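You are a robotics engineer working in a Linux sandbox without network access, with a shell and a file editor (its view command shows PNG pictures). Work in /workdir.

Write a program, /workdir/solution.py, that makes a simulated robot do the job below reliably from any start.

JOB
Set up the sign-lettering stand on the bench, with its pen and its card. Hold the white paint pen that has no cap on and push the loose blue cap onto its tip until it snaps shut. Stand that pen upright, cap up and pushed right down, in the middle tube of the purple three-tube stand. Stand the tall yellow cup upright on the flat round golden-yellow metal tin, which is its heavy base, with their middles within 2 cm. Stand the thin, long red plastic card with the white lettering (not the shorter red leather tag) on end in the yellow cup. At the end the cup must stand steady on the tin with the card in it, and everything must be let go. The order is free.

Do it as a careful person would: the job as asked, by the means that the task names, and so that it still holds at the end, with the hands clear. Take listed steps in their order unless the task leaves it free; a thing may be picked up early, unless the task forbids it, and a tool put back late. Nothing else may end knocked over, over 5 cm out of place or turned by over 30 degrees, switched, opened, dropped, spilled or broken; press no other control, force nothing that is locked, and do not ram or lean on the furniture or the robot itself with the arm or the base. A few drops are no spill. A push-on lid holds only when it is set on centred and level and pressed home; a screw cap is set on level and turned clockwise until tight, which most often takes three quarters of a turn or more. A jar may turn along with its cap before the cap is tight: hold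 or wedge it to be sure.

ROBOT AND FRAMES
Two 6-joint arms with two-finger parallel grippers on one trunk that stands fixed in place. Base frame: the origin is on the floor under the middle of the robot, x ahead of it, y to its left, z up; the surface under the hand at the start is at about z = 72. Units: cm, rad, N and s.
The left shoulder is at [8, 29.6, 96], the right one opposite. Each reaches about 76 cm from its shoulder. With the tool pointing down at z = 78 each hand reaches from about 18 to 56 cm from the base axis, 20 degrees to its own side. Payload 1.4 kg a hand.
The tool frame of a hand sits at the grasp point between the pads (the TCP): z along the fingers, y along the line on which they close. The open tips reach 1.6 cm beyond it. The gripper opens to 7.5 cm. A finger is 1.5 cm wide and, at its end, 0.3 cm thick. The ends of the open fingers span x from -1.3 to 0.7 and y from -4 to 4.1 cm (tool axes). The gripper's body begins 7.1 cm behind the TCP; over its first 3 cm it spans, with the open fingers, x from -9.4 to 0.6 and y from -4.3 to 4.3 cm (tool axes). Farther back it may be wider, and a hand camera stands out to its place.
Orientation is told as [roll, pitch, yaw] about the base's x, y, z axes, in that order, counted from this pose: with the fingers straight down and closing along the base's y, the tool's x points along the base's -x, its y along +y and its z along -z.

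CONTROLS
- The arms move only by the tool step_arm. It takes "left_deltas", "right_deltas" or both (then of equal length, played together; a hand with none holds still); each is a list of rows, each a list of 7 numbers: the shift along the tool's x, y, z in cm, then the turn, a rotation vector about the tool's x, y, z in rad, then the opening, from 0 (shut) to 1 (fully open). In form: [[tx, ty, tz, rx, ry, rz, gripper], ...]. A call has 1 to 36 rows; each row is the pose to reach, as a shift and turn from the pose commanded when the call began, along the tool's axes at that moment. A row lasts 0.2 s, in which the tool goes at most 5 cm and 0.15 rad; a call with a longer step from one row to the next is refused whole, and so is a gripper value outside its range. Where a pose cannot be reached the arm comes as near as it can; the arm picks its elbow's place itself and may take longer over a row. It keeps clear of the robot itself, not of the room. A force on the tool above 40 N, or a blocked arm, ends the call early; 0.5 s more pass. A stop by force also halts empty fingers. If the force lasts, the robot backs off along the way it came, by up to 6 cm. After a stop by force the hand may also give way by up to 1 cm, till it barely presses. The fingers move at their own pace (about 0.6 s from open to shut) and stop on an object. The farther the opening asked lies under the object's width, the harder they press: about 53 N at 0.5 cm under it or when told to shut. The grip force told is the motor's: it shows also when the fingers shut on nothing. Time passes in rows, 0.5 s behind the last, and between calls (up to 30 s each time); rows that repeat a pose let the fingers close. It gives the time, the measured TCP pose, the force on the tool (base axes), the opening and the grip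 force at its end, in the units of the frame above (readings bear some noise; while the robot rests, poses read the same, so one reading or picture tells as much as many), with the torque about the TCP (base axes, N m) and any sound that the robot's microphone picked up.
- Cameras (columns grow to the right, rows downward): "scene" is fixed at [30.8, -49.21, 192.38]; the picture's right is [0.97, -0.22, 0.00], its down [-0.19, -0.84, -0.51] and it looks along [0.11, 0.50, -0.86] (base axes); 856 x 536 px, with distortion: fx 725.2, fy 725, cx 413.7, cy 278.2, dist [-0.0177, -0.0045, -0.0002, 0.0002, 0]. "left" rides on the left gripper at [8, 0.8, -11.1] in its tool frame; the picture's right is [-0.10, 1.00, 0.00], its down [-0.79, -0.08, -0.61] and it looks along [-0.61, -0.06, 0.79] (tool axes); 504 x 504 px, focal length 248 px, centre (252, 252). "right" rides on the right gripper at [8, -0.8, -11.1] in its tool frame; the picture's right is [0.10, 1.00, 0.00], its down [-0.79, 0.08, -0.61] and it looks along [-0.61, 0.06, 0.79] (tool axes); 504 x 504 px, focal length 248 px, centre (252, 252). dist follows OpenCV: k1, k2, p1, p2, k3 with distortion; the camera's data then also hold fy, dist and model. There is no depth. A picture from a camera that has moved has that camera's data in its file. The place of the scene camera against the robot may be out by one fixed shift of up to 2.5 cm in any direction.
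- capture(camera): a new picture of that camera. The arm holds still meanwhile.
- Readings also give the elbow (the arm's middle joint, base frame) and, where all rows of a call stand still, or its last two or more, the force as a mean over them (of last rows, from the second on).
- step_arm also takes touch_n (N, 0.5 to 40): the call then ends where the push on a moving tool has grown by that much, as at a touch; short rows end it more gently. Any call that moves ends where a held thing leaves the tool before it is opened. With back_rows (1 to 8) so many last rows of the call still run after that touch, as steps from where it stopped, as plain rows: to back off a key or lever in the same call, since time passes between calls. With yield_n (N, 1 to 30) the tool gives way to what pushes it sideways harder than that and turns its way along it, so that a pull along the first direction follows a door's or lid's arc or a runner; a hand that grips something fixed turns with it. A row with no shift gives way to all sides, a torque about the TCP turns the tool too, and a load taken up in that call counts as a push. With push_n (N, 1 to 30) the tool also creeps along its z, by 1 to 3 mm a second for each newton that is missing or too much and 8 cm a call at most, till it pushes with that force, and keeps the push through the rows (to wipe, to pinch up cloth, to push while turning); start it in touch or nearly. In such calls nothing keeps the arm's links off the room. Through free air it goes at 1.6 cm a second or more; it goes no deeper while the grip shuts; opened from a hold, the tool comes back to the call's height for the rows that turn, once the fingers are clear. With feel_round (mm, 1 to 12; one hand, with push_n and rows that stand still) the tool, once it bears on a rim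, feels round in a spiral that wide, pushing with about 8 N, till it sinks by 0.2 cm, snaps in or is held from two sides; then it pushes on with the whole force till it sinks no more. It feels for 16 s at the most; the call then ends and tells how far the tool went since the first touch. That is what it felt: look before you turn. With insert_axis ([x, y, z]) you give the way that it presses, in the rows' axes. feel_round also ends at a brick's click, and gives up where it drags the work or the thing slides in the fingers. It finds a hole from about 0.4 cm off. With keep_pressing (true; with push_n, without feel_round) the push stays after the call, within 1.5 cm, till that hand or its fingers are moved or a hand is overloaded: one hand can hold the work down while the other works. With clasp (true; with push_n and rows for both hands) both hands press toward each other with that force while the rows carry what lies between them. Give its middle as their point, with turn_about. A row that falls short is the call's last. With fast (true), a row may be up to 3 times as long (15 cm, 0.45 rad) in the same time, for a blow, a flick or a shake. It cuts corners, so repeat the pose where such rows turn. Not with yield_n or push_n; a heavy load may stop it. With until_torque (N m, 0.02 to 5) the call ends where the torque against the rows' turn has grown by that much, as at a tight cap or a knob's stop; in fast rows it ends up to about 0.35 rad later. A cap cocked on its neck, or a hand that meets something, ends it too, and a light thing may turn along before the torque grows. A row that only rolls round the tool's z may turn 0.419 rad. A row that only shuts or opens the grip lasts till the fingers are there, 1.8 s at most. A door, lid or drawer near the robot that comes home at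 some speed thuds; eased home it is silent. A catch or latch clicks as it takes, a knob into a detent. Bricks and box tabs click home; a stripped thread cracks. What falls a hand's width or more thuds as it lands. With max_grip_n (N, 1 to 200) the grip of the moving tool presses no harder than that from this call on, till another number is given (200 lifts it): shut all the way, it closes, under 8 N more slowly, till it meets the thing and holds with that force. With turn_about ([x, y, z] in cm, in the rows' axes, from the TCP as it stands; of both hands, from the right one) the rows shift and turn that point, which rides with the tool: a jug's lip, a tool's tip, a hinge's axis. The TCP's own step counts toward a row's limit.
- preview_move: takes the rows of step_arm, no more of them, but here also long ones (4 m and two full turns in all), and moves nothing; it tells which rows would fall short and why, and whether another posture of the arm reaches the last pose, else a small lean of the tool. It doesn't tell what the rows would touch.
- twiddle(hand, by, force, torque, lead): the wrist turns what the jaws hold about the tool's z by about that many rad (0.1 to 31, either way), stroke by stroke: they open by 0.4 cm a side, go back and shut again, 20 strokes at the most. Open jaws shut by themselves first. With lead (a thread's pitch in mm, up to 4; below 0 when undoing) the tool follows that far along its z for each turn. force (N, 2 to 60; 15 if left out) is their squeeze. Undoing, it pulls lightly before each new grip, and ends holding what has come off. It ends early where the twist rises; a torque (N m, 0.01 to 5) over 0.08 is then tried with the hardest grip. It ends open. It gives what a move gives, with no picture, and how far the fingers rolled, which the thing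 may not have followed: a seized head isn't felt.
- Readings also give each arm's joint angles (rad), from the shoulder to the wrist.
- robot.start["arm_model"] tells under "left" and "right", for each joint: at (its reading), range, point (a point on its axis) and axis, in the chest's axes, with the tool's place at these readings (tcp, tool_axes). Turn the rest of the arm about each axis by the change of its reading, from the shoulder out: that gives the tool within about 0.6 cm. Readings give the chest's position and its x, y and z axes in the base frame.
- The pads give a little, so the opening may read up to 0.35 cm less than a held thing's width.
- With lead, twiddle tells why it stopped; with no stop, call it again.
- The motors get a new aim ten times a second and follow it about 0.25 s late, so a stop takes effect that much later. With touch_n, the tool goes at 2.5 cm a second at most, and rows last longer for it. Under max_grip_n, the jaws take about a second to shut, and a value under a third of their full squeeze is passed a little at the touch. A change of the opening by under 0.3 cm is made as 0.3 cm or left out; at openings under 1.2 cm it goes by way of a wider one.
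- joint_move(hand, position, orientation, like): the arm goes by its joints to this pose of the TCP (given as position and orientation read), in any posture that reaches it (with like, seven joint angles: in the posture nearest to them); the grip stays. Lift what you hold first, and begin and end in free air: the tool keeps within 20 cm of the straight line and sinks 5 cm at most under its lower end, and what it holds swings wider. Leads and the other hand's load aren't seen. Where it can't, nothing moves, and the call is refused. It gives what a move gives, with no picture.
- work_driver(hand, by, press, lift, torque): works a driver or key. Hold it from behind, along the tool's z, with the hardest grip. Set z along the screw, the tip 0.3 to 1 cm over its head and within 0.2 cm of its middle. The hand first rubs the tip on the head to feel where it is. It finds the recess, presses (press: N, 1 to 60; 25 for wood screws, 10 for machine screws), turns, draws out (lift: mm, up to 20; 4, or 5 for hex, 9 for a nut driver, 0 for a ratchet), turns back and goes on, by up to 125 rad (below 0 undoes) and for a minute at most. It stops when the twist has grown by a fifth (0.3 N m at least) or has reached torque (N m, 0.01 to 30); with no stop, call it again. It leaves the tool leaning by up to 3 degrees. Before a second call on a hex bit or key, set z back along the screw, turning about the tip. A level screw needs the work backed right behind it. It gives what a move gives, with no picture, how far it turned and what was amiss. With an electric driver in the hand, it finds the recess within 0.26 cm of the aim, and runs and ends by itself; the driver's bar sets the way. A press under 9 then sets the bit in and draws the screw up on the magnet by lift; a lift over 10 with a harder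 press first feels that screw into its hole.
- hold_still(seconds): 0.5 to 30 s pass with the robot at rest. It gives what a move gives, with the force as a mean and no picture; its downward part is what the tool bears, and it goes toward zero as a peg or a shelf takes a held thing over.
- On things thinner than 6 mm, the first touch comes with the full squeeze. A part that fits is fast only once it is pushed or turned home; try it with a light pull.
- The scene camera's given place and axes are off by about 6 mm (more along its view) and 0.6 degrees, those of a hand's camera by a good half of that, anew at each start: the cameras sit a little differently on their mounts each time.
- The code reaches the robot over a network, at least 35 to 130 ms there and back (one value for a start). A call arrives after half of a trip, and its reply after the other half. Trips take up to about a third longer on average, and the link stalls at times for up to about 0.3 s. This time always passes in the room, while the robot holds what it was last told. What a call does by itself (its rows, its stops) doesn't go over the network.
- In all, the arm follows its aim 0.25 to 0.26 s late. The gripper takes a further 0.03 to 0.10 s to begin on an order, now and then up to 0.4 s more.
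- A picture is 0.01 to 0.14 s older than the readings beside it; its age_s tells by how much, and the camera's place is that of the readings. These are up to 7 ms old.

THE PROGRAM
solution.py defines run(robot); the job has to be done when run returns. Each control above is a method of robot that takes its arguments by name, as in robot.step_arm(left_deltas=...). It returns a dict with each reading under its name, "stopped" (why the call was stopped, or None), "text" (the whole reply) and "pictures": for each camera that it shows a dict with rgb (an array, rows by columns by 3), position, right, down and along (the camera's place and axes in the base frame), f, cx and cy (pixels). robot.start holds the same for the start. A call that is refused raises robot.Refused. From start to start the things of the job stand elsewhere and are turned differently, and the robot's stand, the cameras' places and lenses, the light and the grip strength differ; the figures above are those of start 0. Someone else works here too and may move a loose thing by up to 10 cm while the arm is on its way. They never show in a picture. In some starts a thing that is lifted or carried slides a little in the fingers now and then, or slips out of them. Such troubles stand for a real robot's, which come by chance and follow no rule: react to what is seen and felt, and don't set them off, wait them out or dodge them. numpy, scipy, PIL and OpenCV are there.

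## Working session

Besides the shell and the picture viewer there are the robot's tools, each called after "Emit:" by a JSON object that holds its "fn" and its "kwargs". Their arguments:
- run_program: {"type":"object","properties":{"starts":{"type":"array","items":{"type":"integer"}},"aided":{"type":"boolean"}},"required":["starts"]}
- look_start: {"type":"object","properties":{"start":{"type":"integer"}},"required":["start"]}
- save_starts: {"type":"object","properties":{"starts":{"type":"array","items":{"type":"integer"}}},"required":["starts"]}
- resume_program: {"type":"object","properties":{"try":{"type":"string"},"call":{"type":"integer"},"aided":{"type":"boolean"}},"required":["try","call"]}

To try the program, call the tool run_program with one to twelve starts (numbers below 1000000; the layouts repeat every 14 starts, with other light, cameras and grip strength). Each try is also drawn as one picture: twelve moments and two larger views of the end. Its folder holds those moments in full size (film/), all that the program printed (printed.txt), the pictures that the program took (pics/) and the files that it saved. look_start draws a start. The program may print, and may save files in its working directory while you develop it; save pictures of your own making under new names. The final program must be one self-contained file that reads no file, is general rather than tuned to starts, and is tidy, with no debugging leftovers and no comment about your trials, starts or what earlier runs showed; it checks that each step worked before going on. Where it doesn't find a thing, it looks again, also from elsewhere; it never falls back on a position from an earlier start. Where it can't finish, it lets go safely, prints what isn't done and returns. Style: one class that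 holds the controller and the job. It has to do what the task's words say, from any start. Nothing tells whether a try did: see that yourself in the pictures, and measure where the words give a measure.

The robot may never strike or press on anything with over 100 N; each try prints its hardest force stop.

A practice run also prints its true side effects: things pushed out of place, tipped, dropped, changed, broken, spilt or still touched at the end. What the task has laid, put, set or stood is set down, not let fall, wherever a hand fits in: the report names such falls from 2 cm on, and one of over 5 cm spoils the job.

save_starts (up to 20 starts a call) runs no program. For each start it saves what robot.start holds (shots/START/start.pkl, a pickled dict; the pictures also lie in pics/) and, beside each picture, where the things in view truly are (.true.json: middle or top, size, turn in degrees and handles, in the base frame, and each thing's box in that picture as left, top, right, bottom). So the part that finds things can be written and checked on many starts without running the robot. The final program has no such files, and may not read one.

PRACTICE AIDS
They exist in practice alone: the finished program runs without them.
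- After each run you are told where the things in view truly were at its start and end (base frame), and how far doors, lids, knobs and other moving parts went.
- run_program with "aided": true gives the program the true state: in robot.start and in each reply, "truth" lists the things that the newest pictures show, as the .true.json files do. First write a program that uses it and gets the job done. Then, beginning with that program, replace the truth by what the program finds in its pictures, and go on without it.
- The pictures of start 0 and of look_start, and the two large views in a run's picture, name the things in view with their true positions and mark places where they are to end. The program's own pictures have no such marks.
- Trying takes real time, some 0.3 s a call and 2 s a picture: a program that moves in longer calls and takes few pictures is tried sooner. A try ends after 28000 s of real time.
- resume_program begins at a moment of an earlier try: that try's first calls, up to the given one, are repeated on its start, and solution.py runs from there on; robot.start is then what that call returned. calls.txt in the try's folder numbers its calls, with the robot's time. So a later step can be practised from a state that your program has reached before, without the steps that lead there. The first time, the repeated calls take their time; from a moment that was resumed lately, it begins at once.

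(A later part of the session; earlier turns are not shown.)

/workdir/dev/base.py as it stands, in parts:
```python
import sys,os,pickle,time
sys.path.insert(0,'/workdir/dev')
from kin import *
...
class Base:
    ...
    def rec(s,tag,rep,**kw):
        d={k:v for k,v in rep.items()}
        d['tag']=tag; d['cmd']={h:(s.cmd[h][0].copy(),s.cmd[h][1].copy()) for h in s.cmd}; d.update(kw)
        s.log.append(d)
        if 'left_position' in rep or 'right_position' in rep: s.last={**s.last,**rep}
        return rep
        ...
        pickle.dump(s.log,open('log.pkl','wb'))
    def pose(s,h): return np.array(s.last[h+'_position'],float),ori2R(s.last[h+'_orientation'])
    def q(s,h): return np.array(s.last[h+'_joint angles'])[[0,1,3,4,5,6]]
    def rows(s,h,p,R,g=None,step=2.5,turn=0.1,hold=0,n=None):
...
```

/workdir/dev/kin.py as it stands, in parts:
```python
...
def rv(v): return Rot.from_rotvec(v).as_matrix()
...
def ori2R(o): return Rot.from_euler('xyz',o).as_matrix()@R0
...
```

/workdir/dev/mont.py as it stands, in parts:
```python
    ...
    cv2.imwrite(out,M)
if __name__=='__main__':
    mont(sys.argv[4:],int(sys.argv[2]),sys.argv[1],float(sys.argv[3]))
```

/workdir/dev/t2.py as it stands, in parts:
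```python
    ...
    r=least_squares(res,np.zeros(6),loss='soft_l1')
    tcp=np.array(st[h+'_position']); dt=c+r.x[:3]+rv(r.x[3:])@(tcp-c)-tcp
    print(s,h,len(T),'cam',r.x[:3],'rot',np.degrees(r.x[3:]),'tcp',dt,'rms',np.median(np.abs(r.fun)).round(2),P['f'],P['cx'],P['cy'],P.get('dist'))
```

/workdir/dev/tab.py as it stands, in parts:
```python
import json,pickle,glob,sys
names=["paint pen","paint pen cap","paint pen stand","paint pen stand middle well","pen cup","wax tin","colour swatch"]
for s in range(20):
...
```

View /workdir/view/a.png

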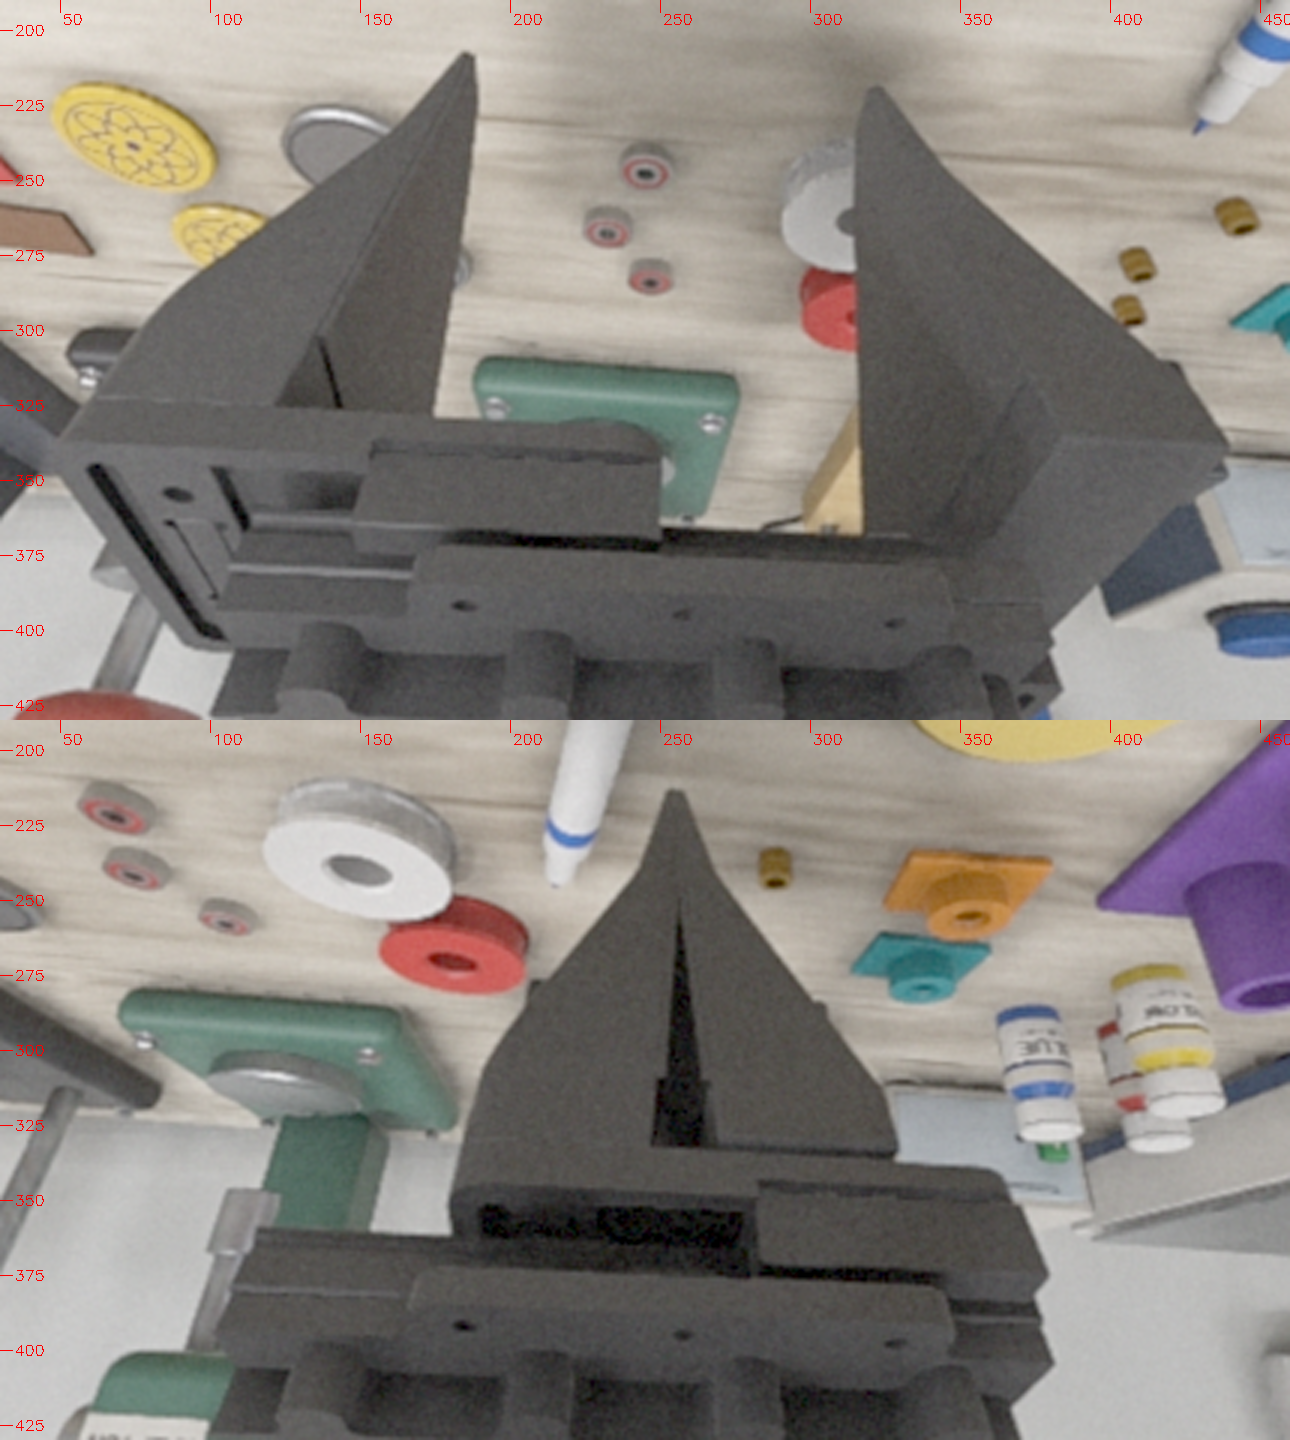

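```bash
cd /workdir; cat > dev/t5.py <<'E'
import sys;sys.path.insert(0,'dev')
from kin import *
import pickle,cv2
from scipy.ndimage import map_coordinates
np.set_printoptions(precision=2,suppress=True,linewidth=170)
def mount(h):
    s=1 if h=='left' else -1
    al=np.array([-0.6094,-s*0.0598,0.7906]);al/=np.linalg.norm(al)
    r=np.array([-s*0.0977,0.9952,0]);r-=al*(al@r);r/=np.linalg.norm(r)
    return np.array([8.02,s*0.78,-11.06]),np.array([r,np.cross(al,r),al]).T
def ray(h,u,v):
    c,M=mount(h); return c,M@np.array([(u-252)/248.1,(v-252)/248.1,1])
for nm,o,cl,sg in [('tipL',(186,208),(253.5,213.5),-1),('kinkL',(160,239),(244,239),-1),('cornL',(88,288),(194,302),-1),('rootL',(50,336),(181,343),-1),('tipR',(322,219),(256.5,213.5),1),('kinkR',(345,247),(268,243),1),('rootR',(437,337),(328,333),1),('rootinR',(383,335),(267,331),1)]:
    c,a=ray('right',*o);c,b=ray('right',*cl)
    t=np.linalg.lstsq(np.array([a,-b]).T,np.array([0,sg*3.75,0]),rcond=None)[0]
    print(nm,c+b*t[1])
# tips in all starts
for h in('left','right'):
  A=[]
  for s in range(20):
    im=pickle.load(open(f'shots/{s}/start.pkl','rb'))['pictures'][h]['rgb']
    g=cv2.GaussianBlur(im.max(2).astype(np.float32),(0,0),0.7)
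    m=(g<85).astype(np.uint8); n,l=cv2.connectedComponents(m); m=l==l[480,252]
    row=[]
    for u0,u1 in((165,205),(305,340)):
        ys,xs=np.nonzero(m[195:240,u0:u1]); 
        if len(ys)==0: row+=[np.nan]*2; continue
        k=ys<=ys.min()+1; row+=[xs[k].mean()+u0,ys.min()+195]
    A.append(row)
    wood=np.median(im[160:200,100:400].reshape(-1,3),0); 
    print(h,s,row,wood,(wood/wood[1]),np.median(im[440:500,220:290].reshape(-1,3),0))
  print(np.nanmedian(A,0),np.nanstd(A,0))
E
python3 dev/t5.py | sed 's/np.float64//g;s/np.int64//g' | cut -c1-170
```

```text
tipL [ 1.24 -0.03  1.29]
kinkL [ 1.59 -0.51 -1.8 ]
cornL [ 0.96 -2.18 -5.11]
rootL [ 1.15 -2.24 -6.86]
tipR [1.27 0.14 1.25]
kinkR [ 1.25  0.65 -1.49]
rootR [ 1.26  2.37 -6.29]
rootinR [ 1.44  0.33 -6.47]
left 0 [(188.0), (230), (322.5), (219)] [189. 184. 172.] [1.03 1.   0.93] [43. 44. 46.]
left 1 [(179.27272727272728), (222), (315.1666666666667), (209)] [190. 173. 155.] [1.1 1.  0.9] [48. 45. 45.]
left 2 [(191.14285714285714), (228), (322.14285714285717), (216)] [192. 177. 164.] [1.08 1.   0.93] [49. 47. 49.]
left 3 [(181.23076923076923), (220), (317.72727272727275), (206)] [184. 176. 165.] [1.05 1.   0.94] [46. 47. 50.]
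left 4 [(184.0), (228), (326.7307692307692), (216)] [151. 142. 132.] [1.06 1.   0.93] [41. 41. 44.]
left 5 [(180.33333333333334), (222), (313.0), (210)] [179. 170. 168.] [1.05 1.   0.99] [41. 42. 47.]
left 6 [(187.33333333333334), (224), (316.0), (212)] [180. 166. 154.] [1.08 1.   0.93] [47. 45. 47.]
left 7 [(191.5), (225), (323.14285714285717), (214)] [115. 106. 102.] [1.08 1.   0.96] [45. 44. 46.]
left 8 [(187.5), (231), (320.14285714285717), (220)] [197. 185. 176.] [1.06 1.   0.95] [55. 56. 61.]
left 9 [(183.85714285714286), (232), (313.2307692307692), (221)] [169. 167. 158.] [1.01 1.   0.95] [42. 44. 47.]
left 10 [(182.22222222222223), (231), (319.5), (219)] [208. 190. 169.] [1.09 1.   0.89] [45. 43. 42.]
left 11 [(181.0), (216), (320.6666666666667), (208)] [165. 151. 137.] [1.09 1.   0.91] [47. 45. 47.]
left 12 [(181.5), (225), (315.5), (214)] [185. 182. 171.] [1.02 1.   0.94] [47. 49. 52.]
left 13 [(182.85714285714286), (224), (316.0), (213)] [178. 168. 162.] [1.06 1.   0.96] [40. 40. 44.]
left 14 [(179.625), (227), (313.0), (217)] [168. 164. 160.] [1.02 1.   0.98] [36. 37. 41.]
left 15 [(191.5), (232), (318.0), (221)] [186. 169. 141.] [1.1  1.   0.83] [49. 46. 42.]
left 16 [(185.1818181818182), (236), (320.0), (223)] [223. 205. 184.] [1.09 1.   0.9 ] [54. 53. 52.]
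left 17 [(186.75), (222), (313.14285714285717), (215)] [168. 150. 129.] [1.12 1.   0.86] [42. 39. 39.]
left 18 [(187.22222222222223), (231), (333.8235294117647), (218)] [180. 172. 163.] [1.05 1.   0.95] [53. 54. 58.]
left 19 [(186.22222222222223), (227), (317.77777777777777), (215)] [226. 207. 190.] [1.09 1.   0.92] [57. 55. 56.]
[184.59 227.   317.89 215.5 ] [3.83 4.79 5.06 4.54]
right 0 [(185.0), (208), (322.0), (219)] [178. 167. 151.] [1.07 1.   0.9 ] [37. 37. 37.]
right 1 [(179.4), (222), (316.0), (233)] [161. 146. 130.] [1.1  1.   0.89] [33. 31. 32.]
right 2 [(191.77777777777777), (218), (326.5), (229)] [159. 147. 139.] [1.08 1.   0.95] [36. 35. 37.]
right 3 [(183.85714285714286), (217), (320.5), (229)] [153. 144. 135.] [1.06 1.   0.94] [35. 35. 38.]
right 4 [(190.0), (213), (319.27272727272725), (224)] [176. 162. 137.] [1.09 1.   0.85] [33. 33. 34.]
right 5 [(190.4), (214), (323.14285714285717), (225)] [178. 167. 162.] [1.07 1.   0.97] [42. 41. 45.]
right 6 [(186.5), (221), (319.5), (232)] [83.  87.  97.5] [0.95 1.   1.12] [38. 37. 38.]
right 7 [(185.0), (222), (318.5), (232)] [87. 89. 95.] [0.98 1.   1.07] [39. 38. 39.]
right 8 [(174.5), (206), (317.5), (217)] [184. 169. 154.] [1.09 1.   0.91] [37. 35. 36.]
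right 9 [(180.5), (216), (314.5), (227)] [164. 147. 131.] [1.12 1.   0.89] [36. 33. 34.]
right 10 [(190.72727272727272), (212), (327.27272727272725), (224)] [193. 173. 146.] [1.12 1.   0.84] [45. 42. 40.]
right 11 [(188.85714285714286), (217), (314.6666666666667), (227)] [173. 164. 155.] [1.05 1.   0.95] [42. 42. 44.]
right 12 [(185.0), (216), (320.6666666666667), (227)] [147. 132. 117.] [1.11 1.   0.89] [34. 32. 32.]
right 13 [(186.22222222222223), (212), (321.4), (223)] [176. 171. 166.] [1.03 1.   0.97] [39. 40. 45.]
right 14 [(176.0), (208), (317.22222222222223), (221)] [142. 136. 132.] [1.04 1.   0.97] [33. 34. 38.]
right 15 [(176.14285714285714), (214), (315.6666666666667), (225)] [148. 133. 113.] [1.11 1.   0.85] [30. 28. 27.]
right 16 [(179.0), (212), (321.0), (225)] [205. 185. 162.] [1.11 1.   0.88] [47. 44. 43.]
right 17 [(186.22222222222223), (216), (317.0), (226)] [158. 128. 106.] [1.23 1.   0.83] [36. 30. 28.]
right 18 [(182.4), (214), (313.6666666666667), (225)] [178. 175. 168.] [1.02 1.   0.96] [42. 43. 47.]
right 19 [(185.0), (216), (318.0), (228)] [171. 166. 158.] [1.03 1.   0.95] [39. 40. 43.]
[185.   215.   318.89 225.5 ] [5.02 4.28 3.63 4.01]
```

```bash
cd /workdir; cat > dev/fing.py <<'E'
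import sys;sys.path.insert(0,'dev')
from kin import *
import pickle,cv2
from scipy.ndimage import map_coordinates
from scipy.optimize import least_squares
np.set_printoptions(precision=2,suppress=True,linewidth=170)
def mount(h):
    s=1 if h=='left' else -1
    al=np.array([-0.6094,-s*0.0598,0.7906]);al/=np.linalg.norm(al)
    r=np.array([-s*0.0977,0.9952,0]);r-=al*(al@r);r/=np.linalg.norm(r)
    return np.array([8.02,s*0.78,-11.06]),np.array([r,np.cross(al,r),al]).T
D=[]
for h in('left','right'):
  for s in range(20):
    im=pickle.load(open(f'shots/{s}/start.pkl','rb'))['pictures'][h]['rgb']
    g=cv2.GaussianBlur(im.max(2).astype(np.float32),(0,0),0.7)
    m=(g<85).astype(np.uint8); n,l=cv2.connectedComponents(m); m=(l==l[480,252]).astype(np.uint8)
    c=max(cv2.findContours(m,cv2.RETR_EXTERNAL,cv2.CHAIN_APPROX_NONE)[0],key=len)[:,0].astype(float)
    c=c[(c[:,1]<290)&(c[:,1]>195)&(np.abs(np.abs(c[:,0]-252)-85)<45)][::2]
    G=cv2.GaussianBlur(m.astype(np.float32),(0,0),1.5); gy,gx=np.gradient(G)
    n=-np.array([map_coordinates(x,c[:,::-1].T,order=1) for x in(gx,gy)]).T; n/=np.linalg.norm(n,axis=1)[:,None]+1e-9
    t=np.arange(-3,3.01,0.25); P=c[:,None]+n[:,None]*t[None,:,None]
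    v=map_coordinates(g,[P[...,1],P[...,0]],order=1); half=(v[:,0]+v[:,-1])/2
    ok=v[:,-1]-v[:,0]>45
    e=np.array([np.interp(hh,np.maximum.accumulate(vv),t) for hh,vv in zip(half,v)])
    D.append((h,(c+n*e[:,None])[ok]))
def outline(a):
    x,z1,w1,w2,w3,w4,x5,x6,x7,x8,w0=a
    return np.array([[x,w4,-4.5],[x,w3,-2],[x,w2,-1],[x,w1,z1],[x,w0,z1],[x5,0,z1],[x6,0,0],[x7,0,-1.5],[x8,0,-4]])
def segd(p,poly):
    a=poly[:-1];d=poly[1:]-a
    t=np.clip(((p[:,None]-a)*d).sum(2)/((d*d).sum(1)+1e-9),0,1); r=p[:,None]-a-t[...,None]*d
    n=np.linalg.norm(r,axis=2);k=n.argmin(1);i=np.arange(len(p))
    return n[i,k]*np.sign(d[k,0]*r[i,k,1]-d[k,1]*r[i,k,0])
def res1(a,m,h,pts):
    c,M=mount(h);O=outline(a);out=[]
    for sg in(-1,1):
        X=O*[1,sg,1]+[0,sg*3.75,0]; Y=(X-c-m[:3])@(rv(m[3:])@M); u=Y[:,:2]/Y[:,2:]*248.1+252
        out.append(segd(pts[np.sign(pts[:,0]-252)==sg],u))
    return np.concatenate(out)
a=np.array([0.7,1.5,0.15,0.55,0.9,1.8,-0.7,-1.5,-2.6,-5.2,0.0]); a0=a.copy()
def res(x):
    a=x[:11];M=x[11:].reshape(-1,6)
    r=[res1(a,m,h,p) for m,(h,p) in zip(M,D)]
    return np.concatenate(r+[(M/np.array([.3,.3,.3,.004,.004,.004])).ravel()*0.7,(a-a0)*0.5])
from scipy.sparse import lil_matrix
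n=[len(p) for h,p in D];S=lil_matrix((sum(n)+6*len(D)+11,11+6*len(D)));k=0
for i,m in enumerate(n): S[k:k+m,:11]=1;S[k:k+m,11+6*i:17+6*i]=1;k+=m
for i in range(6*len(D)): S[k+i,11+i]=1
S[-11:,:11]=1
r=least_squares(res,np.r_[a,np.zeros(6*len(D))],jac_sparsity=S,loss='soft_l1',f_scale=0.7,x_scale='jac',max_nfev=60)
print(outline(r.x[:11]));M=r.x[11:].reshape(-1,6);print(M.mean(0),M[:,:3].std(0),np.degrees(M[:,3:].std(0)),np.median(np.abs(r.fun)));print(M[[0,5,9,20,25,29],:3])
E
time python3 dev/fing.py
```

```text
[[ 0.66  2.2  -4.5 ]
 [ 0.66  1.14 -2.  ]
 [ 0.66  0.74 -1.  ]
 [ 0.66  0.28  1.63]
 [ 0.66  0.01  1.63]
 [-0.43  0.    1.63]
 [-1.87  0.    0.  ]
 [-2.71  0.   -1.5 ]
 [-5.58  0.   -4.  ]]
[-0.01 -0.01  0.11 -0.   -0.    0.  ] [0.38 0.2  0.35] [0.41 0.5  0.16] 0.121842260417881
[[ 0.12 -0.17  0.34]
 [-0.15  0.18 -0.09]
 [ 0.5   0.24 -0.13]
 [-0.54 -0.11  0.19]
 [-0.03 -0.32  0.05]
 [ 0.06  0.16  0.14]]
real	0m10.137s
user	0m9.934s
sys	0m0.153s
```

```bash
cd /workdir; cat > dev/vis.py <<'E'
import sys;sys.path.insert(0,'/workdir/dev')
from kin import *
import cv2,pickle
from types import SimpleNamespace as NS
from scipy.ndimage import map_coordinates
np.set_printoptions(precision=2,suppress=True,linewidth=170)
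def mount(h):
    s=1 if h=='left' else -1
    al=np.array([-0.6094,-s*0.0598,0.7906]);al/=np.linalg.norm(al)
    r=np.array([-s*0.0977,0.9952,0]);r-=al*(al@r);r/=np.linalg.norm(r)
    return np.array([8.02,s*0.78,-11.06]),np.array([r,np.cross(al,r),al]).T
def lathe(*prof,at=(0,0)):
    a=np.arange(40)*np.pi/20
    return np.vstack([np.c_[r*np.cos(a)+at[0],r*np.sin(a)+at[1],np.full(40,z)] for r,z in prof])
def box(x,y,z0,z1): return np.array([[i*x/2,j*y/2,z] for i in(-1,1) for j in(-1,1) for z in(z0,z1)])
HUES={'blue':(220,16,0.45),'red':(0,14,0.5),'purple':(268,18,0.35),'yellow':(47,13,0.36)}
def ramp(x,a,b): return np.clip((x-a)/(b-a),0,1)
def prep(rgb):
    f=rgb.astype(np.float32); body=f[440:500,215:290].mean((0,1))
    f=cv2.GaussianBlur(f*(np.array([0.97,1,1.05])*body[1]/body).astype(np.float32),(0,0),0.7)
    H,S,V=cv2.split(cv2.cvtColor(cv2.GaussianBlur(f,(0,0),0.7),cv2.COLOR_RGB2HSV))
    like={k:ramp(np.abs((H-h+180)%360-180),w+4,w-4)*ramp(S,s-0.08,s+0.08)*ramp(V,20,35) for k,(h,w,s) in HUES.items()}
    like['dark']=ramp(V,105,75)*ramp(S,0.4,0.25)
    warm=(f[...,0]-f[...,2]); warm=cv2.GaussianBlur(warm,(0,0),1.0)/(V+5)
    like['white']=ramp(warm,0.085,0.035)*ramp(S,0.3,0.2)*ramp(V,55,80)
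    return NS(f=f,like=like,H=H,S=S,V=V,warm=warm,body=body)
F=248.1
def proj(Y): return Y[:,:2]/np.maximum(Y[:,2:],0.5)*F+252
def hull(u):
    k=cv2.convexHull(u.astype(np.float32),returnPoints=False)[:,0]
    d=u[np.roll(k,-1)]-u[k]; L=np.linalg.norm(d,axis=1)+1e-9
    return k,np.c_[d[:,1],-d[:,0]]/L[:,None],L
def outline(parts,R,t,step=3.0,rings=()):
    H=[]
    for V,col in parts:
        Y=V@R.T+t;u=proj(Y);k,n,L=hull(u);H.append((V,Y,u,k,n,L,col))
    X=[];N=[];C=[]
    for i,(V,Y,u,k,n,L,col) in enumerate(H):
        c=np.r_[0,np.cumsum(L)]; s=np.arange(step/2,c[-1],max(step,c[-1]/160)); e=np.searchsorted(c,s)-1; a=(s-c[e])/L[e]
        i0=k[e];i1=np.roll(k,-1)[e]; a=a*Y[i0,2]/(a*Y[i0,2]+(1-a)*Y[i1,2])
        x=V[i0]+(V[i1]-V[i0])*a[:,None]; p=proj(x@R.T+t); ok=np.ones(len(x),bool)
        for j,(_,_,u2,k2,n2,_,_) in enumerate(H):
            if j!=i: ok&=(p@n2.T-(u2[k2]*n2).sum(1)).max(1)>(1.5 if j<i else -0.3)
        X.append(x[ok]);N.append(n[e][ok]);C+=[col]*ok.sum()
    for r,z,sg,col in rings:
        a=np.arange(24)*np.pi/12; nr=np.c_[np.cos(a),np.sin(a),0*a]; x=nr*r+[0,0,z]; Y=x@R.T+t
        ok=((nr@R.T)*Y).sum(1)/np.linalg.norm(Y,axis=1)<-0.25
        p=proj(Y); tg=proj(Y+0.01*np.cross([0,0,1],nr)@R.T)-p; n=np.c_[tg[:,1],-tg[:,0]]/np.linalg.norm(tg,axis=1)[:,None]
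        n*=np.sign((n*(proj(Y+0.01*sg*R[:,2])-p)).sum(1))[:,None]
        X.append(x[ok]);N.append(n[ok]);C+=[col]*ok.sum()
    return np.vstack(X),np.vstack(N),np.array(C)
OPP=np.array([[0.4,0.4,0.4],[1.4,-1.4,0],[0.8,0.8,-1.6]],np.float32)
def edges(im,u,n,col,reach,mask=None):
    t=np.arange(-reach-3,reach+3.01,0.5); P=(u[:,None]+n[:,None]*t[None,:,None]).astype(np.float32)
    get=lambda a:cv2.remap(a,P[...,0],P[...,1],cv2.INTER_LINEAR,borderMode=cv2.BORDER_REPLICATE)
    c=get(im.f)@OPP.T; g=np.linalg.norm(c[:,8:-4]-c[:,4:-8],axis=2)
    L=np.zeros(P.shape[:2],np.float32)
    for k in set(col): L[col==k]=get(im.like[k])[col==k]
    m=len(t)-12
    inside=sum(L[:,i:i+m] for i in range(4))/4; outside=sum(L[:,9+i:9+i+m] for i in range(4))/4
    t=t[6:-6]
    q=inside*(1-np.where(col=='white',0.6,1)[:,None]*outside)
    sc=np.sqrt(g)*q*np.exp(-0.5*(t/reach)**2)
    k=sc.argmax(1);i=np.arange(len(u))
    for _ in range(3):
        k=np.clip(k,1,m-2); k=k+np.argmax(np.c_[g[i,k-1],g[i,k],g[i,k+1]],1)-1
    ok=(k>0)&(k<m-1);k=np.clip(k,1,m-2)
    a,b,c=g[i,k-1],g[i,k],g[i,k+1]
    off=t[k]+0.5*np.clip(0.5*(a-c)/(a-2*b+c-1e-6),-1,1)
    ok&=(q[i,k]>0.25)&(b>10)
    return off,ok
FINGER=np.array([[0.66,2.2,-4.5],[0.66,1.14,-2],[0.66,0.74,-1],[0.66,0.28,1.63],[0.66,0,1.63],[-0.43,0,1.63],[-1.87,0,0],[-2.71,0,-1.5],[-5.58,0,-4]])
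def gripmask(c,M,w):
    m=np.zeros((504,504),np.uint8)
    for sg in(-1,1):
        for V in (FINGER[2:7],np.vstack([FINGER[[0,1,2,6,7,8]],[[0.66,0,-1],[0.66,2.5,-6.8],[0.66,0,-6.8],[-9.4,0,-6.8]]])):
            u=proj((V*[1,sg,1]+[0,sg*w/2,0]-c)@M); cv2.fillConvexPoly(m,cv2.convexHull(np.round(u).astype(np.int32)),1)
    m[325:,45:460]=1
    return cv2.dilate(m,np.ones((7,7),np.uint8))
def calib(ims,h):
    c,M=mount(h); x=np.zeros(6); P=np.diag(1/np.array([.35,.35,.35,.005,.005,.005])**2)
    for reach in (14,10,6,4,3,2):
        A=P.copy();b=-P@x
        for im,w in ims:
          for sg in(-1,1):
            V=FINGER*[1,sg,1]+[0,sg*w/2,0]; cc=c+x[:3];MM=rv(x[3:])@M
            X=[];N=[]
            for a0,a1 in zip(V[:-1],V[1:]):
                d=np.diff(proj((np.array([a0,a1])-cc)@MM),axis=0)[0];L=np.linalg.norm(d);k=max(1,int(L/3))
                for s in (np.arange(k)+.5)/k: X.append(a0+(a1-a0)*s);N.append(np.array([-d[1],d[0]])/L*sg)
            X=np.array(X);N=np.array(N);Y=(X-cc)@MM;u=proj(Y)
            off,ok=edges(im,u,N,np.array(['dark']*len(u)),reach); ok&=u[:,1]<292
            a=np.c_[N,-(N*Y[:,:2]).sum(1)/Y[:,2]]*F/Y[:,2:]@MM.T
            J=-np.c_[a,np.cross(X-cc,a)]; W=ok/(1+(off/(reach/4))**2)/0.7**2
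            A+=J.T@(J*W[:,None]);b+=J.T@(W*off)
        x+=np.linalg.solve(A,b)
    return c+x[:3],rv(x[3:])@M,x,np.median(np.abs(off[ok])),ok.mean()
def load(run):
    L=pickle.load(open(f'/workdir/runs/{run}/log.pkl','rb'));out=[];T={}
    for d in L:
        for t in d.get('truth',[]): T[t['name']]=t
        if 'left_position' in d: last=d
        if d['tag']=='cap' and d['cam']!='scene':
            h=d['cam']; out.append(NS(h=h,rgb=d['pictures'][h]['rgb'],p=np.array(last[h+'_position']),R=ori2R(last[h+'_orientation']),w=last[h+'_width'],q=np.array(last[h+'_joint angles'])[[0,1,3,4,5,6]],T=dict(T),force=last[h+'_wrist_force']))
    return L[0],out
E
cat > dev/t6.py <<'E'
from vis import *
for s in (0,5,9):
    st,P=load(f'003_start{s}')
    for h in('left','right'):
        print(s,h,'start',calib([(prep(st['pictures'][h]['rgb']),7.5)],h)[2:])
        for p in [p for p in P if p.h==h][:8:2]:
            im=prep(p.rgb); print('   ',p.w,calib([(im,p.w)],h)[2:],im.body)
st,P=load('003_start5');out=[]
for k in (0,5,11,14,18,20):
    im=prep(P[k].rgb); L=im.like
    o=np.dstack([np.maximum(L['blue'],L['purple']*.6),L['yellow'],np.maximum.reduce([L['red'],L['yellow'],L['purple']*.6])])+L['white'][...,None]*0.6
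    o[gripmask(*mount(P[k].h),P[k].w)>0]*=0.3
    out.append(np.vstack([P[k].rgb[:340,:,::-1],np.clip(o*255,0,255).astype(np.uint8)[:340]]))
cv2.imwrite('view/a.png',np.vstack([np.hstack(out[:3]),np.hstack(out[3:])]))
E
python3 dev/t6.py | sed 's/np.float64//g;s/array//g'| cut -c1-150
```

```text
0 left start (([ 0.13, -0.16,  0.33, -0.  ,  0.  ,  0.  ]), (0.09622687846422195), (0.6966292134831461))
    7.49 (([ 0.1 , -0.15,  0.31, -0.  ,  0.  , -0.  ]), (0.10159682482481003), (0.6629213483146067)) [43.15 44.09 45.93]
    7.49 (([ 0.09, -0.14,  0.36, -0.  ,  0.  ,  0.  ]), (0.10282544046640396), (0.6404494382022472)) [27.5  27.84 28.37]
    7.49 (([ 0.11, -0.17,  0.34, -0.  ,  0.  ,  0.  ]), (0.23582303524017334), (0.4606741573033708)) [29.33 29.53 29.89]
    7.49 (([ 0.12, -0.15,  0.34, -0.  ,  0.  ,  0.  ]), (0.15068334341049194), (0.6179775280898876)) [35.7  36.46 37.93]
0 right start (([-0.53, -0.09,  0.18, -0.  ,  0.  ,  0.  ]), (0.08984013646841049), (0.6551724137931034))
    7.49 (([-0.52, -0.08,  0.2 , -0.  , -0.  ,  0.  ]), (0.07332982122898102), (0.632183908045977)) [26.29 25.69 26.01]
    3.8 (([-0.55, -0.1 ,  0.25, -0.  ,  0.  ,  0.  ]), (0.07427484169602394), (0.5813953488372093)) [29.52 28.56 27.78]
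    7.49 (([-0.51, -0.09,  0.2 , -0.  , -0.  ,  0.  ]), (0.0750441774725914), (0.6551724137931034)) [28.1  27.28 26.75]
    0.0 (([ 0.03, -0.15, -0.51, -0.  ,  0.  ,  0.  ]), (0.09096910804510117), (0.34615384615384615)) [22.25 21.45 20.86]
5 left start (([-0.12,  0.26, -0.03, -0.01, -0.  ,  0.01]), (0.08000145852565765), (0.6823529411764706))
    7.5 (([-0.12,  0.28, -0.05, -0.01, -0.  ,  0.01]), (0.07901696488261223), (0.7058823529411765)) [38.3  38.55 42.95]
    7.5 (([-0.09,  0.26, -0.14, -0.  , -0.  ,  0.  ]), (0.053102556616067886), (0.6588235294117647)) [25.98 25.63 27.6 ]
    7.5 (([-0.14,  0.24, -0.04, -0.01, -0.  ,  0.01]), (0.1394546553492546), (0.5647058823529412)) [33.54 33.31 35.61]
    7.5 (([-0.12,  0.25, -0.03, -0.01, -0.  ,  0.  ]), (0.08374790102243423), (0.7294117647058823)) [32.08 32.32 36.27]
5 right start (([-0.03, -0.31,  0.06, -0.  , -0.  ,  0.  ]), (0.08302893489599228), (0.627906976744186))
    7.5 (([-0.03, -0.3 ,  0.04, -0.  , -0.  ,  0.  ]), (0.12016196921467781), (0.6046511627906976)) [26.1  25.68 28.3 ]
    3.8 (([-0.06, -0.3 ,  0.13, -0.  , -0.  ,  0.  ]), (0.13026775419712067), (0.5180722891566265)) [29.12 28.36 30.04]
    7.5 (([-0.03, -0.3 ,  0.05, -0.  , -0.  ,  0.  ]), (0.07366177067160606), (0.627906976744186)) [28.33 27.57 29.27]
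    0.0 (([ 0.35, -0.34, -0.34, -0.  ,  0.  ,  0.  ]), (0.17650053650140762), (0.2894736842105263)) [20.71 20.24 21.79]
9 left start (([ 0.48,  0.29, -0.03,  0.  ,  0.  ,  0.  ]), (0.11331207305192947), (0.6904761904761905))
    7.5 (([ 0.5 ,  0.28, -0.02,  0.  , -0.  , -0.  ]), (0.09628771245479584), (0.6785714285714286)) [38.24 40.28 43.42]
    7.5 (([ 0.46,  0.3 , -0.  ,  0.  ,  0.  ,  0.  ]), (0.09748721122741699), (0.6666666666666666)) [25.13 26.26 27.87]
    7.5 (([ 0.48,  0.28, -0.02,  0.  ,  0.  ,  0.  ]), (0.10996247828006744), (0.6190476190476191)) [27.85 29.1  30.81]
    7.5 (([ 0.48,  0.27, -0.03,  0.  ,  0.  , -0.  ]), (0.07574483752250671), (0.6309523809523809)) [34.2  36.04 38.77]
9 right start (([ 0.08,  0.17,  0.16, -0.01, -0.  ,  0.  ]), (0.05655219778418541), (0.6))
    7.5 (([ 0.08,  0.18,  0.16, -0.01, -0.  ,  0.  ]), (0.08115975558757782), (0.5764705882352941)) [27.06 24.94 25.23]
    3.8 (([ 0.06,  0.16,  0.19, -0.01, -0.  ,  0.  ]), (0.11672818288207054), (0.4634146341463415)) [26.43 24.04 23.19]
    7.48 (([ 0.1 ,  0.17,  0.14, -0.01, -0.  ,  0.  ]), (0.05663808435201645), (0.6)) [33.85 31.14 30.6 ]
    0.0 (([ 0.47,  0.15, -0.26, -0.  ,  0.  ,  0.  ]), (0.14330416917800903), (0.2987012987012987)) [26.04 23.87 23.5 ]
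```

View /workdir/view/a.png

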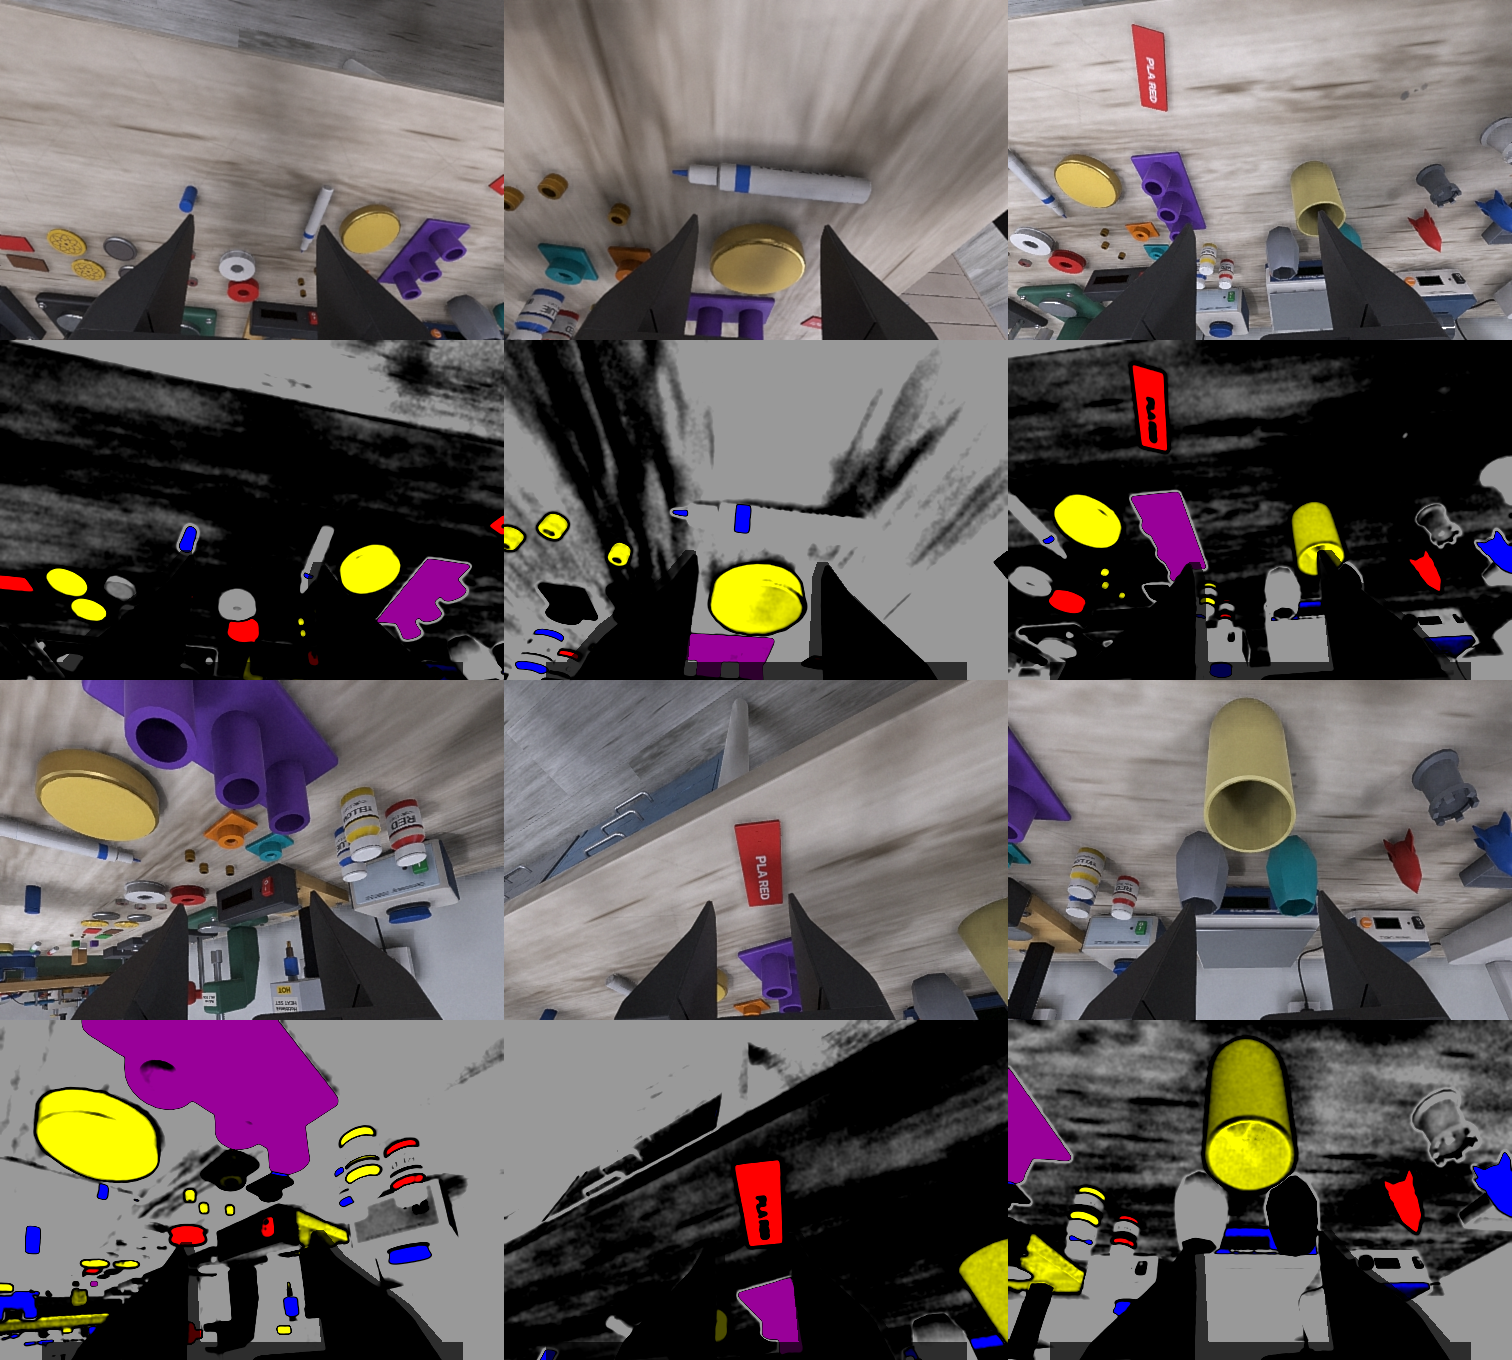

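```bash
cd /workdir; python3 - <<'E'
import re
s=open('dev/vis.py').read()
s=s.replace("""def prep(rgb):
    f=rgb.astype(np.float32); body=f[440:500,215:290].mean((0,1))
""","""def prep(rgb,ref=None):
    f=rgb.astype(np.float32); body=(rgb if ref is None else ref)[440:500,215:290].mean((0,1))
""").replace("'yellow':(47,13,0.36)","'yellow':(48,12,0.34)")
open('dev/vis.py','w').write(s)
E
cat > dev/shape.py <<'E'
from vis import *
from scipy.optimize import least_squares
S0=dict(capr=0.9,capc=0.1,plate=0.4,tuber=1.5,tubex=4.7,tubez=4.8,sx=15.,sy=7.,cupr=3.2,cupr0=3.2,tinr=4.2,tinc=0.2,cardt=0.35,cardx=7.5,cardy=3.0,penr=0.8,sh=3.55,shc=0.15,neckr=0.55,ne=5.35,nec=0.12,nibr=0.2,tip=6.15,tail=-6.15,tailr=0.75,b0=1.8,b1=2.65)
def shapes(S):
    s=NS(**S)
    return {'paint pen cap':([(lathe((s.capr,-2),(s.capr,2-s.capc),(s.capr-s.capc,2)),'blue')],()),
     'paint pen stand':([(box(s.sx,s.sy,-2.4,-2.4+s.plate),'purple')]+[(lathe((s.tuber,-2.2),(s.tuber,s.tubez-2.4),at=(x,0)),'purple') for x in(-s.tubex,0,s.tubex)],()),
     'pen cup':([(lathe((s.cupr0,-4.5),(s.cupr,4.5)),'yellow')],()),
     'wax tin':([(lathe((s.tinr,-1),(s.tinr,1-s.tinc),(s.tinr-s.tinc,1)),'yellow')],()),
     'colour swatch':([(box(s.cardx,s.cardy,-0.2,s.cardt-0.2),'red')],()),
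     'paint pen':([(lathe((s.tailr,s.tail),(s.penr,s.tail+1.2),(s.penr,s.sh-s.shc),(s.penr-s.shc,s.sh)),'white'),(lathe((s.neckr,s.sh),(s.neckr,s.ne-s.nec),(s.neckr-s.nec,s.ne)),'white'),(lathe((s.nibr,s.ne),(0.08,s.tip)),'blue')],[(s.penr,s.b0,-1,'blue'),(s.penr,s.b1,1,'blue')])}
def opose(t):
    R=Rz(np.radians(t['yaw']))
    if t['name']=='paint pen': R=Rz(np.radians(t['yaw']%180))@Rx(np.pi/2)
    return np.array(t['centre']),R
def fitcam(p,im,mnt,SH,names):
    c,M=mnt; mask=gripmask(c,M,p.w); x=np.zeros(6);Pi=np.diag(1/np.array([1,1,1,.1,.1,.1])**2)
    for reach in (24,20,16,12,8,5,3,3,2):
        R=rv(x[3:])@p.R;t=p.p+x[:3];C=R@M;cc=t+R@c;A=Pi.copy();b=-Pi@x;obs={}
        for nm in names:
            po,Ro=opose(p.T[nm])
            if nm=='paint pen' and reach>8: continue
            tc=C.T@(po-cc)
            if tc[2]<4 or np.linalg.norm(tc)>48: continue
            X,N,col=outline(SH[nm][0],C.T@Ro,tc,rings=SH[nm][1]); Y=X@(C.T@Ro).T+tc;u=proj(Y)
            ok=(u.min(1)>4)&(u.max(1)<500)&(Y[:,2]>2); ui=np.clip(u,0,503).astype(int); ok&=mask[ui[:,1],ui[:,0]]==0
            if ok.sum()<8: continue
            X,N,col,Y,u=X[ok],N[ok],col[ok],Y[ok],u[ok]
            if nm=='paint pen':
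                a=proj(np.outer(np.linspace(-5,1,12),(C.T@Ro)[:,2])+tc); w0=np.median(map_coordinates(im.warm,a[:,::-1].T,order=1))
                im.like['white']=ramp(im.warm-w0,0.07,0.03)*ramp(im.S,0.35,0.25)*ramp(im.V,45,65)
            off,ok=edges(im,u,N,col,reach)
            a=np.c_[N,-(N*Y[:,:2]).sum(1)/Y[:,2]]*F/Y[:,2:]@C.T
            J=-np.c_[a,np.cross(X@Ro.T+po-t,a)]; W=ok/(1+(off/(reach/3))**2)/1.5**2
            A+=J.T@(J*W[:,None]);b+=J.T@(W*off); obs[nm]=(u,N,off,ok,col,X)
        x+=np.linalg.solve(A,b)
    return x,np.sqrt(np.diag(np.linalg.inv(A))),obs
def draw(p,obs,z=2):
    o=cv2.resize(p.rgb[:330,:,::-1],None,fx=z,fy=z,interpolation=cv2.INTER_CUBIC)
    for u,N,off,ok,*_ in obs.values():
        for a,k in zip(u,ok): cv2.circle(o,tuple(np.round((a+.5)*z-.5).astype(int)),1,(0,255,0) if k else (0,0,255),-1)
    return o
if __name__=='__main__':
    S=pickle.load(open('dev/S.pkl','rb')) if len(sys.argv)>1 else S0
    SH=shapes(S);D=[];ims=[]
    for s in (0,5,9):
        st,P=load(f'003_start{s}')
        mn={h:calib([(prep(st['pictures'][h]['rgb']),7.5)],h)[:2] for h in('left','right')}
        for k,p in enumerate(P[:24]):
            im=prep(p.rgb,st['pictures'][p.h]['rgb'])
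            names=[n for n in SH if not(n=='paint pen' and s==0 and k>=4)]
            x,sd,obs=fitcam(p,im,mn[p.h],SH,names)
            al=np.concatenate([np.abs(o[2][o[3]]) for o in obs.values()]+[[0]]); fr=np.concatenate([o[3] for o in obs.values()]+[[0]]).mean()
            print(s,p.h[0],k,p.q,'dp',x[:3],'dw',np.degrees(x[3:]),'sd %.2f %.1f'%(sd[:3].max(),np.degrees(sd[3:].max())),'med %.2f fr %.2f'%(np.median(al),fr))
            D.append((s,k,p,mn[p.h],x,sd,obs,fr))
            if s==5 and k in(5,8,13,15): ims.append(draw(p,obs))
    pickle.dump(D,open('dev/D.pkl','wb'))
    cv2.imwrite('view/a.png',np.vstack([np.hstack(ims[:2]),np.hstack(ims[2:])]))
E
cd dev; python3 -c "
import os;os.chdir('..');exec(open('dev/shape.py').read())" | awk 'NR>24&&NR<=48'
```

```text
Traceback (most recent call last):
  File "<string>", line 2, in <module>
    import os;os.chdir('..');exec(open('dev/shape.py').read())
                             ~~~~^^^^^^^^^^^^^^^^^^^^^^^^^^^^^
  File "<string>", line 1, in <module>
ModuleNotFoundError: No module named 'vis'
```

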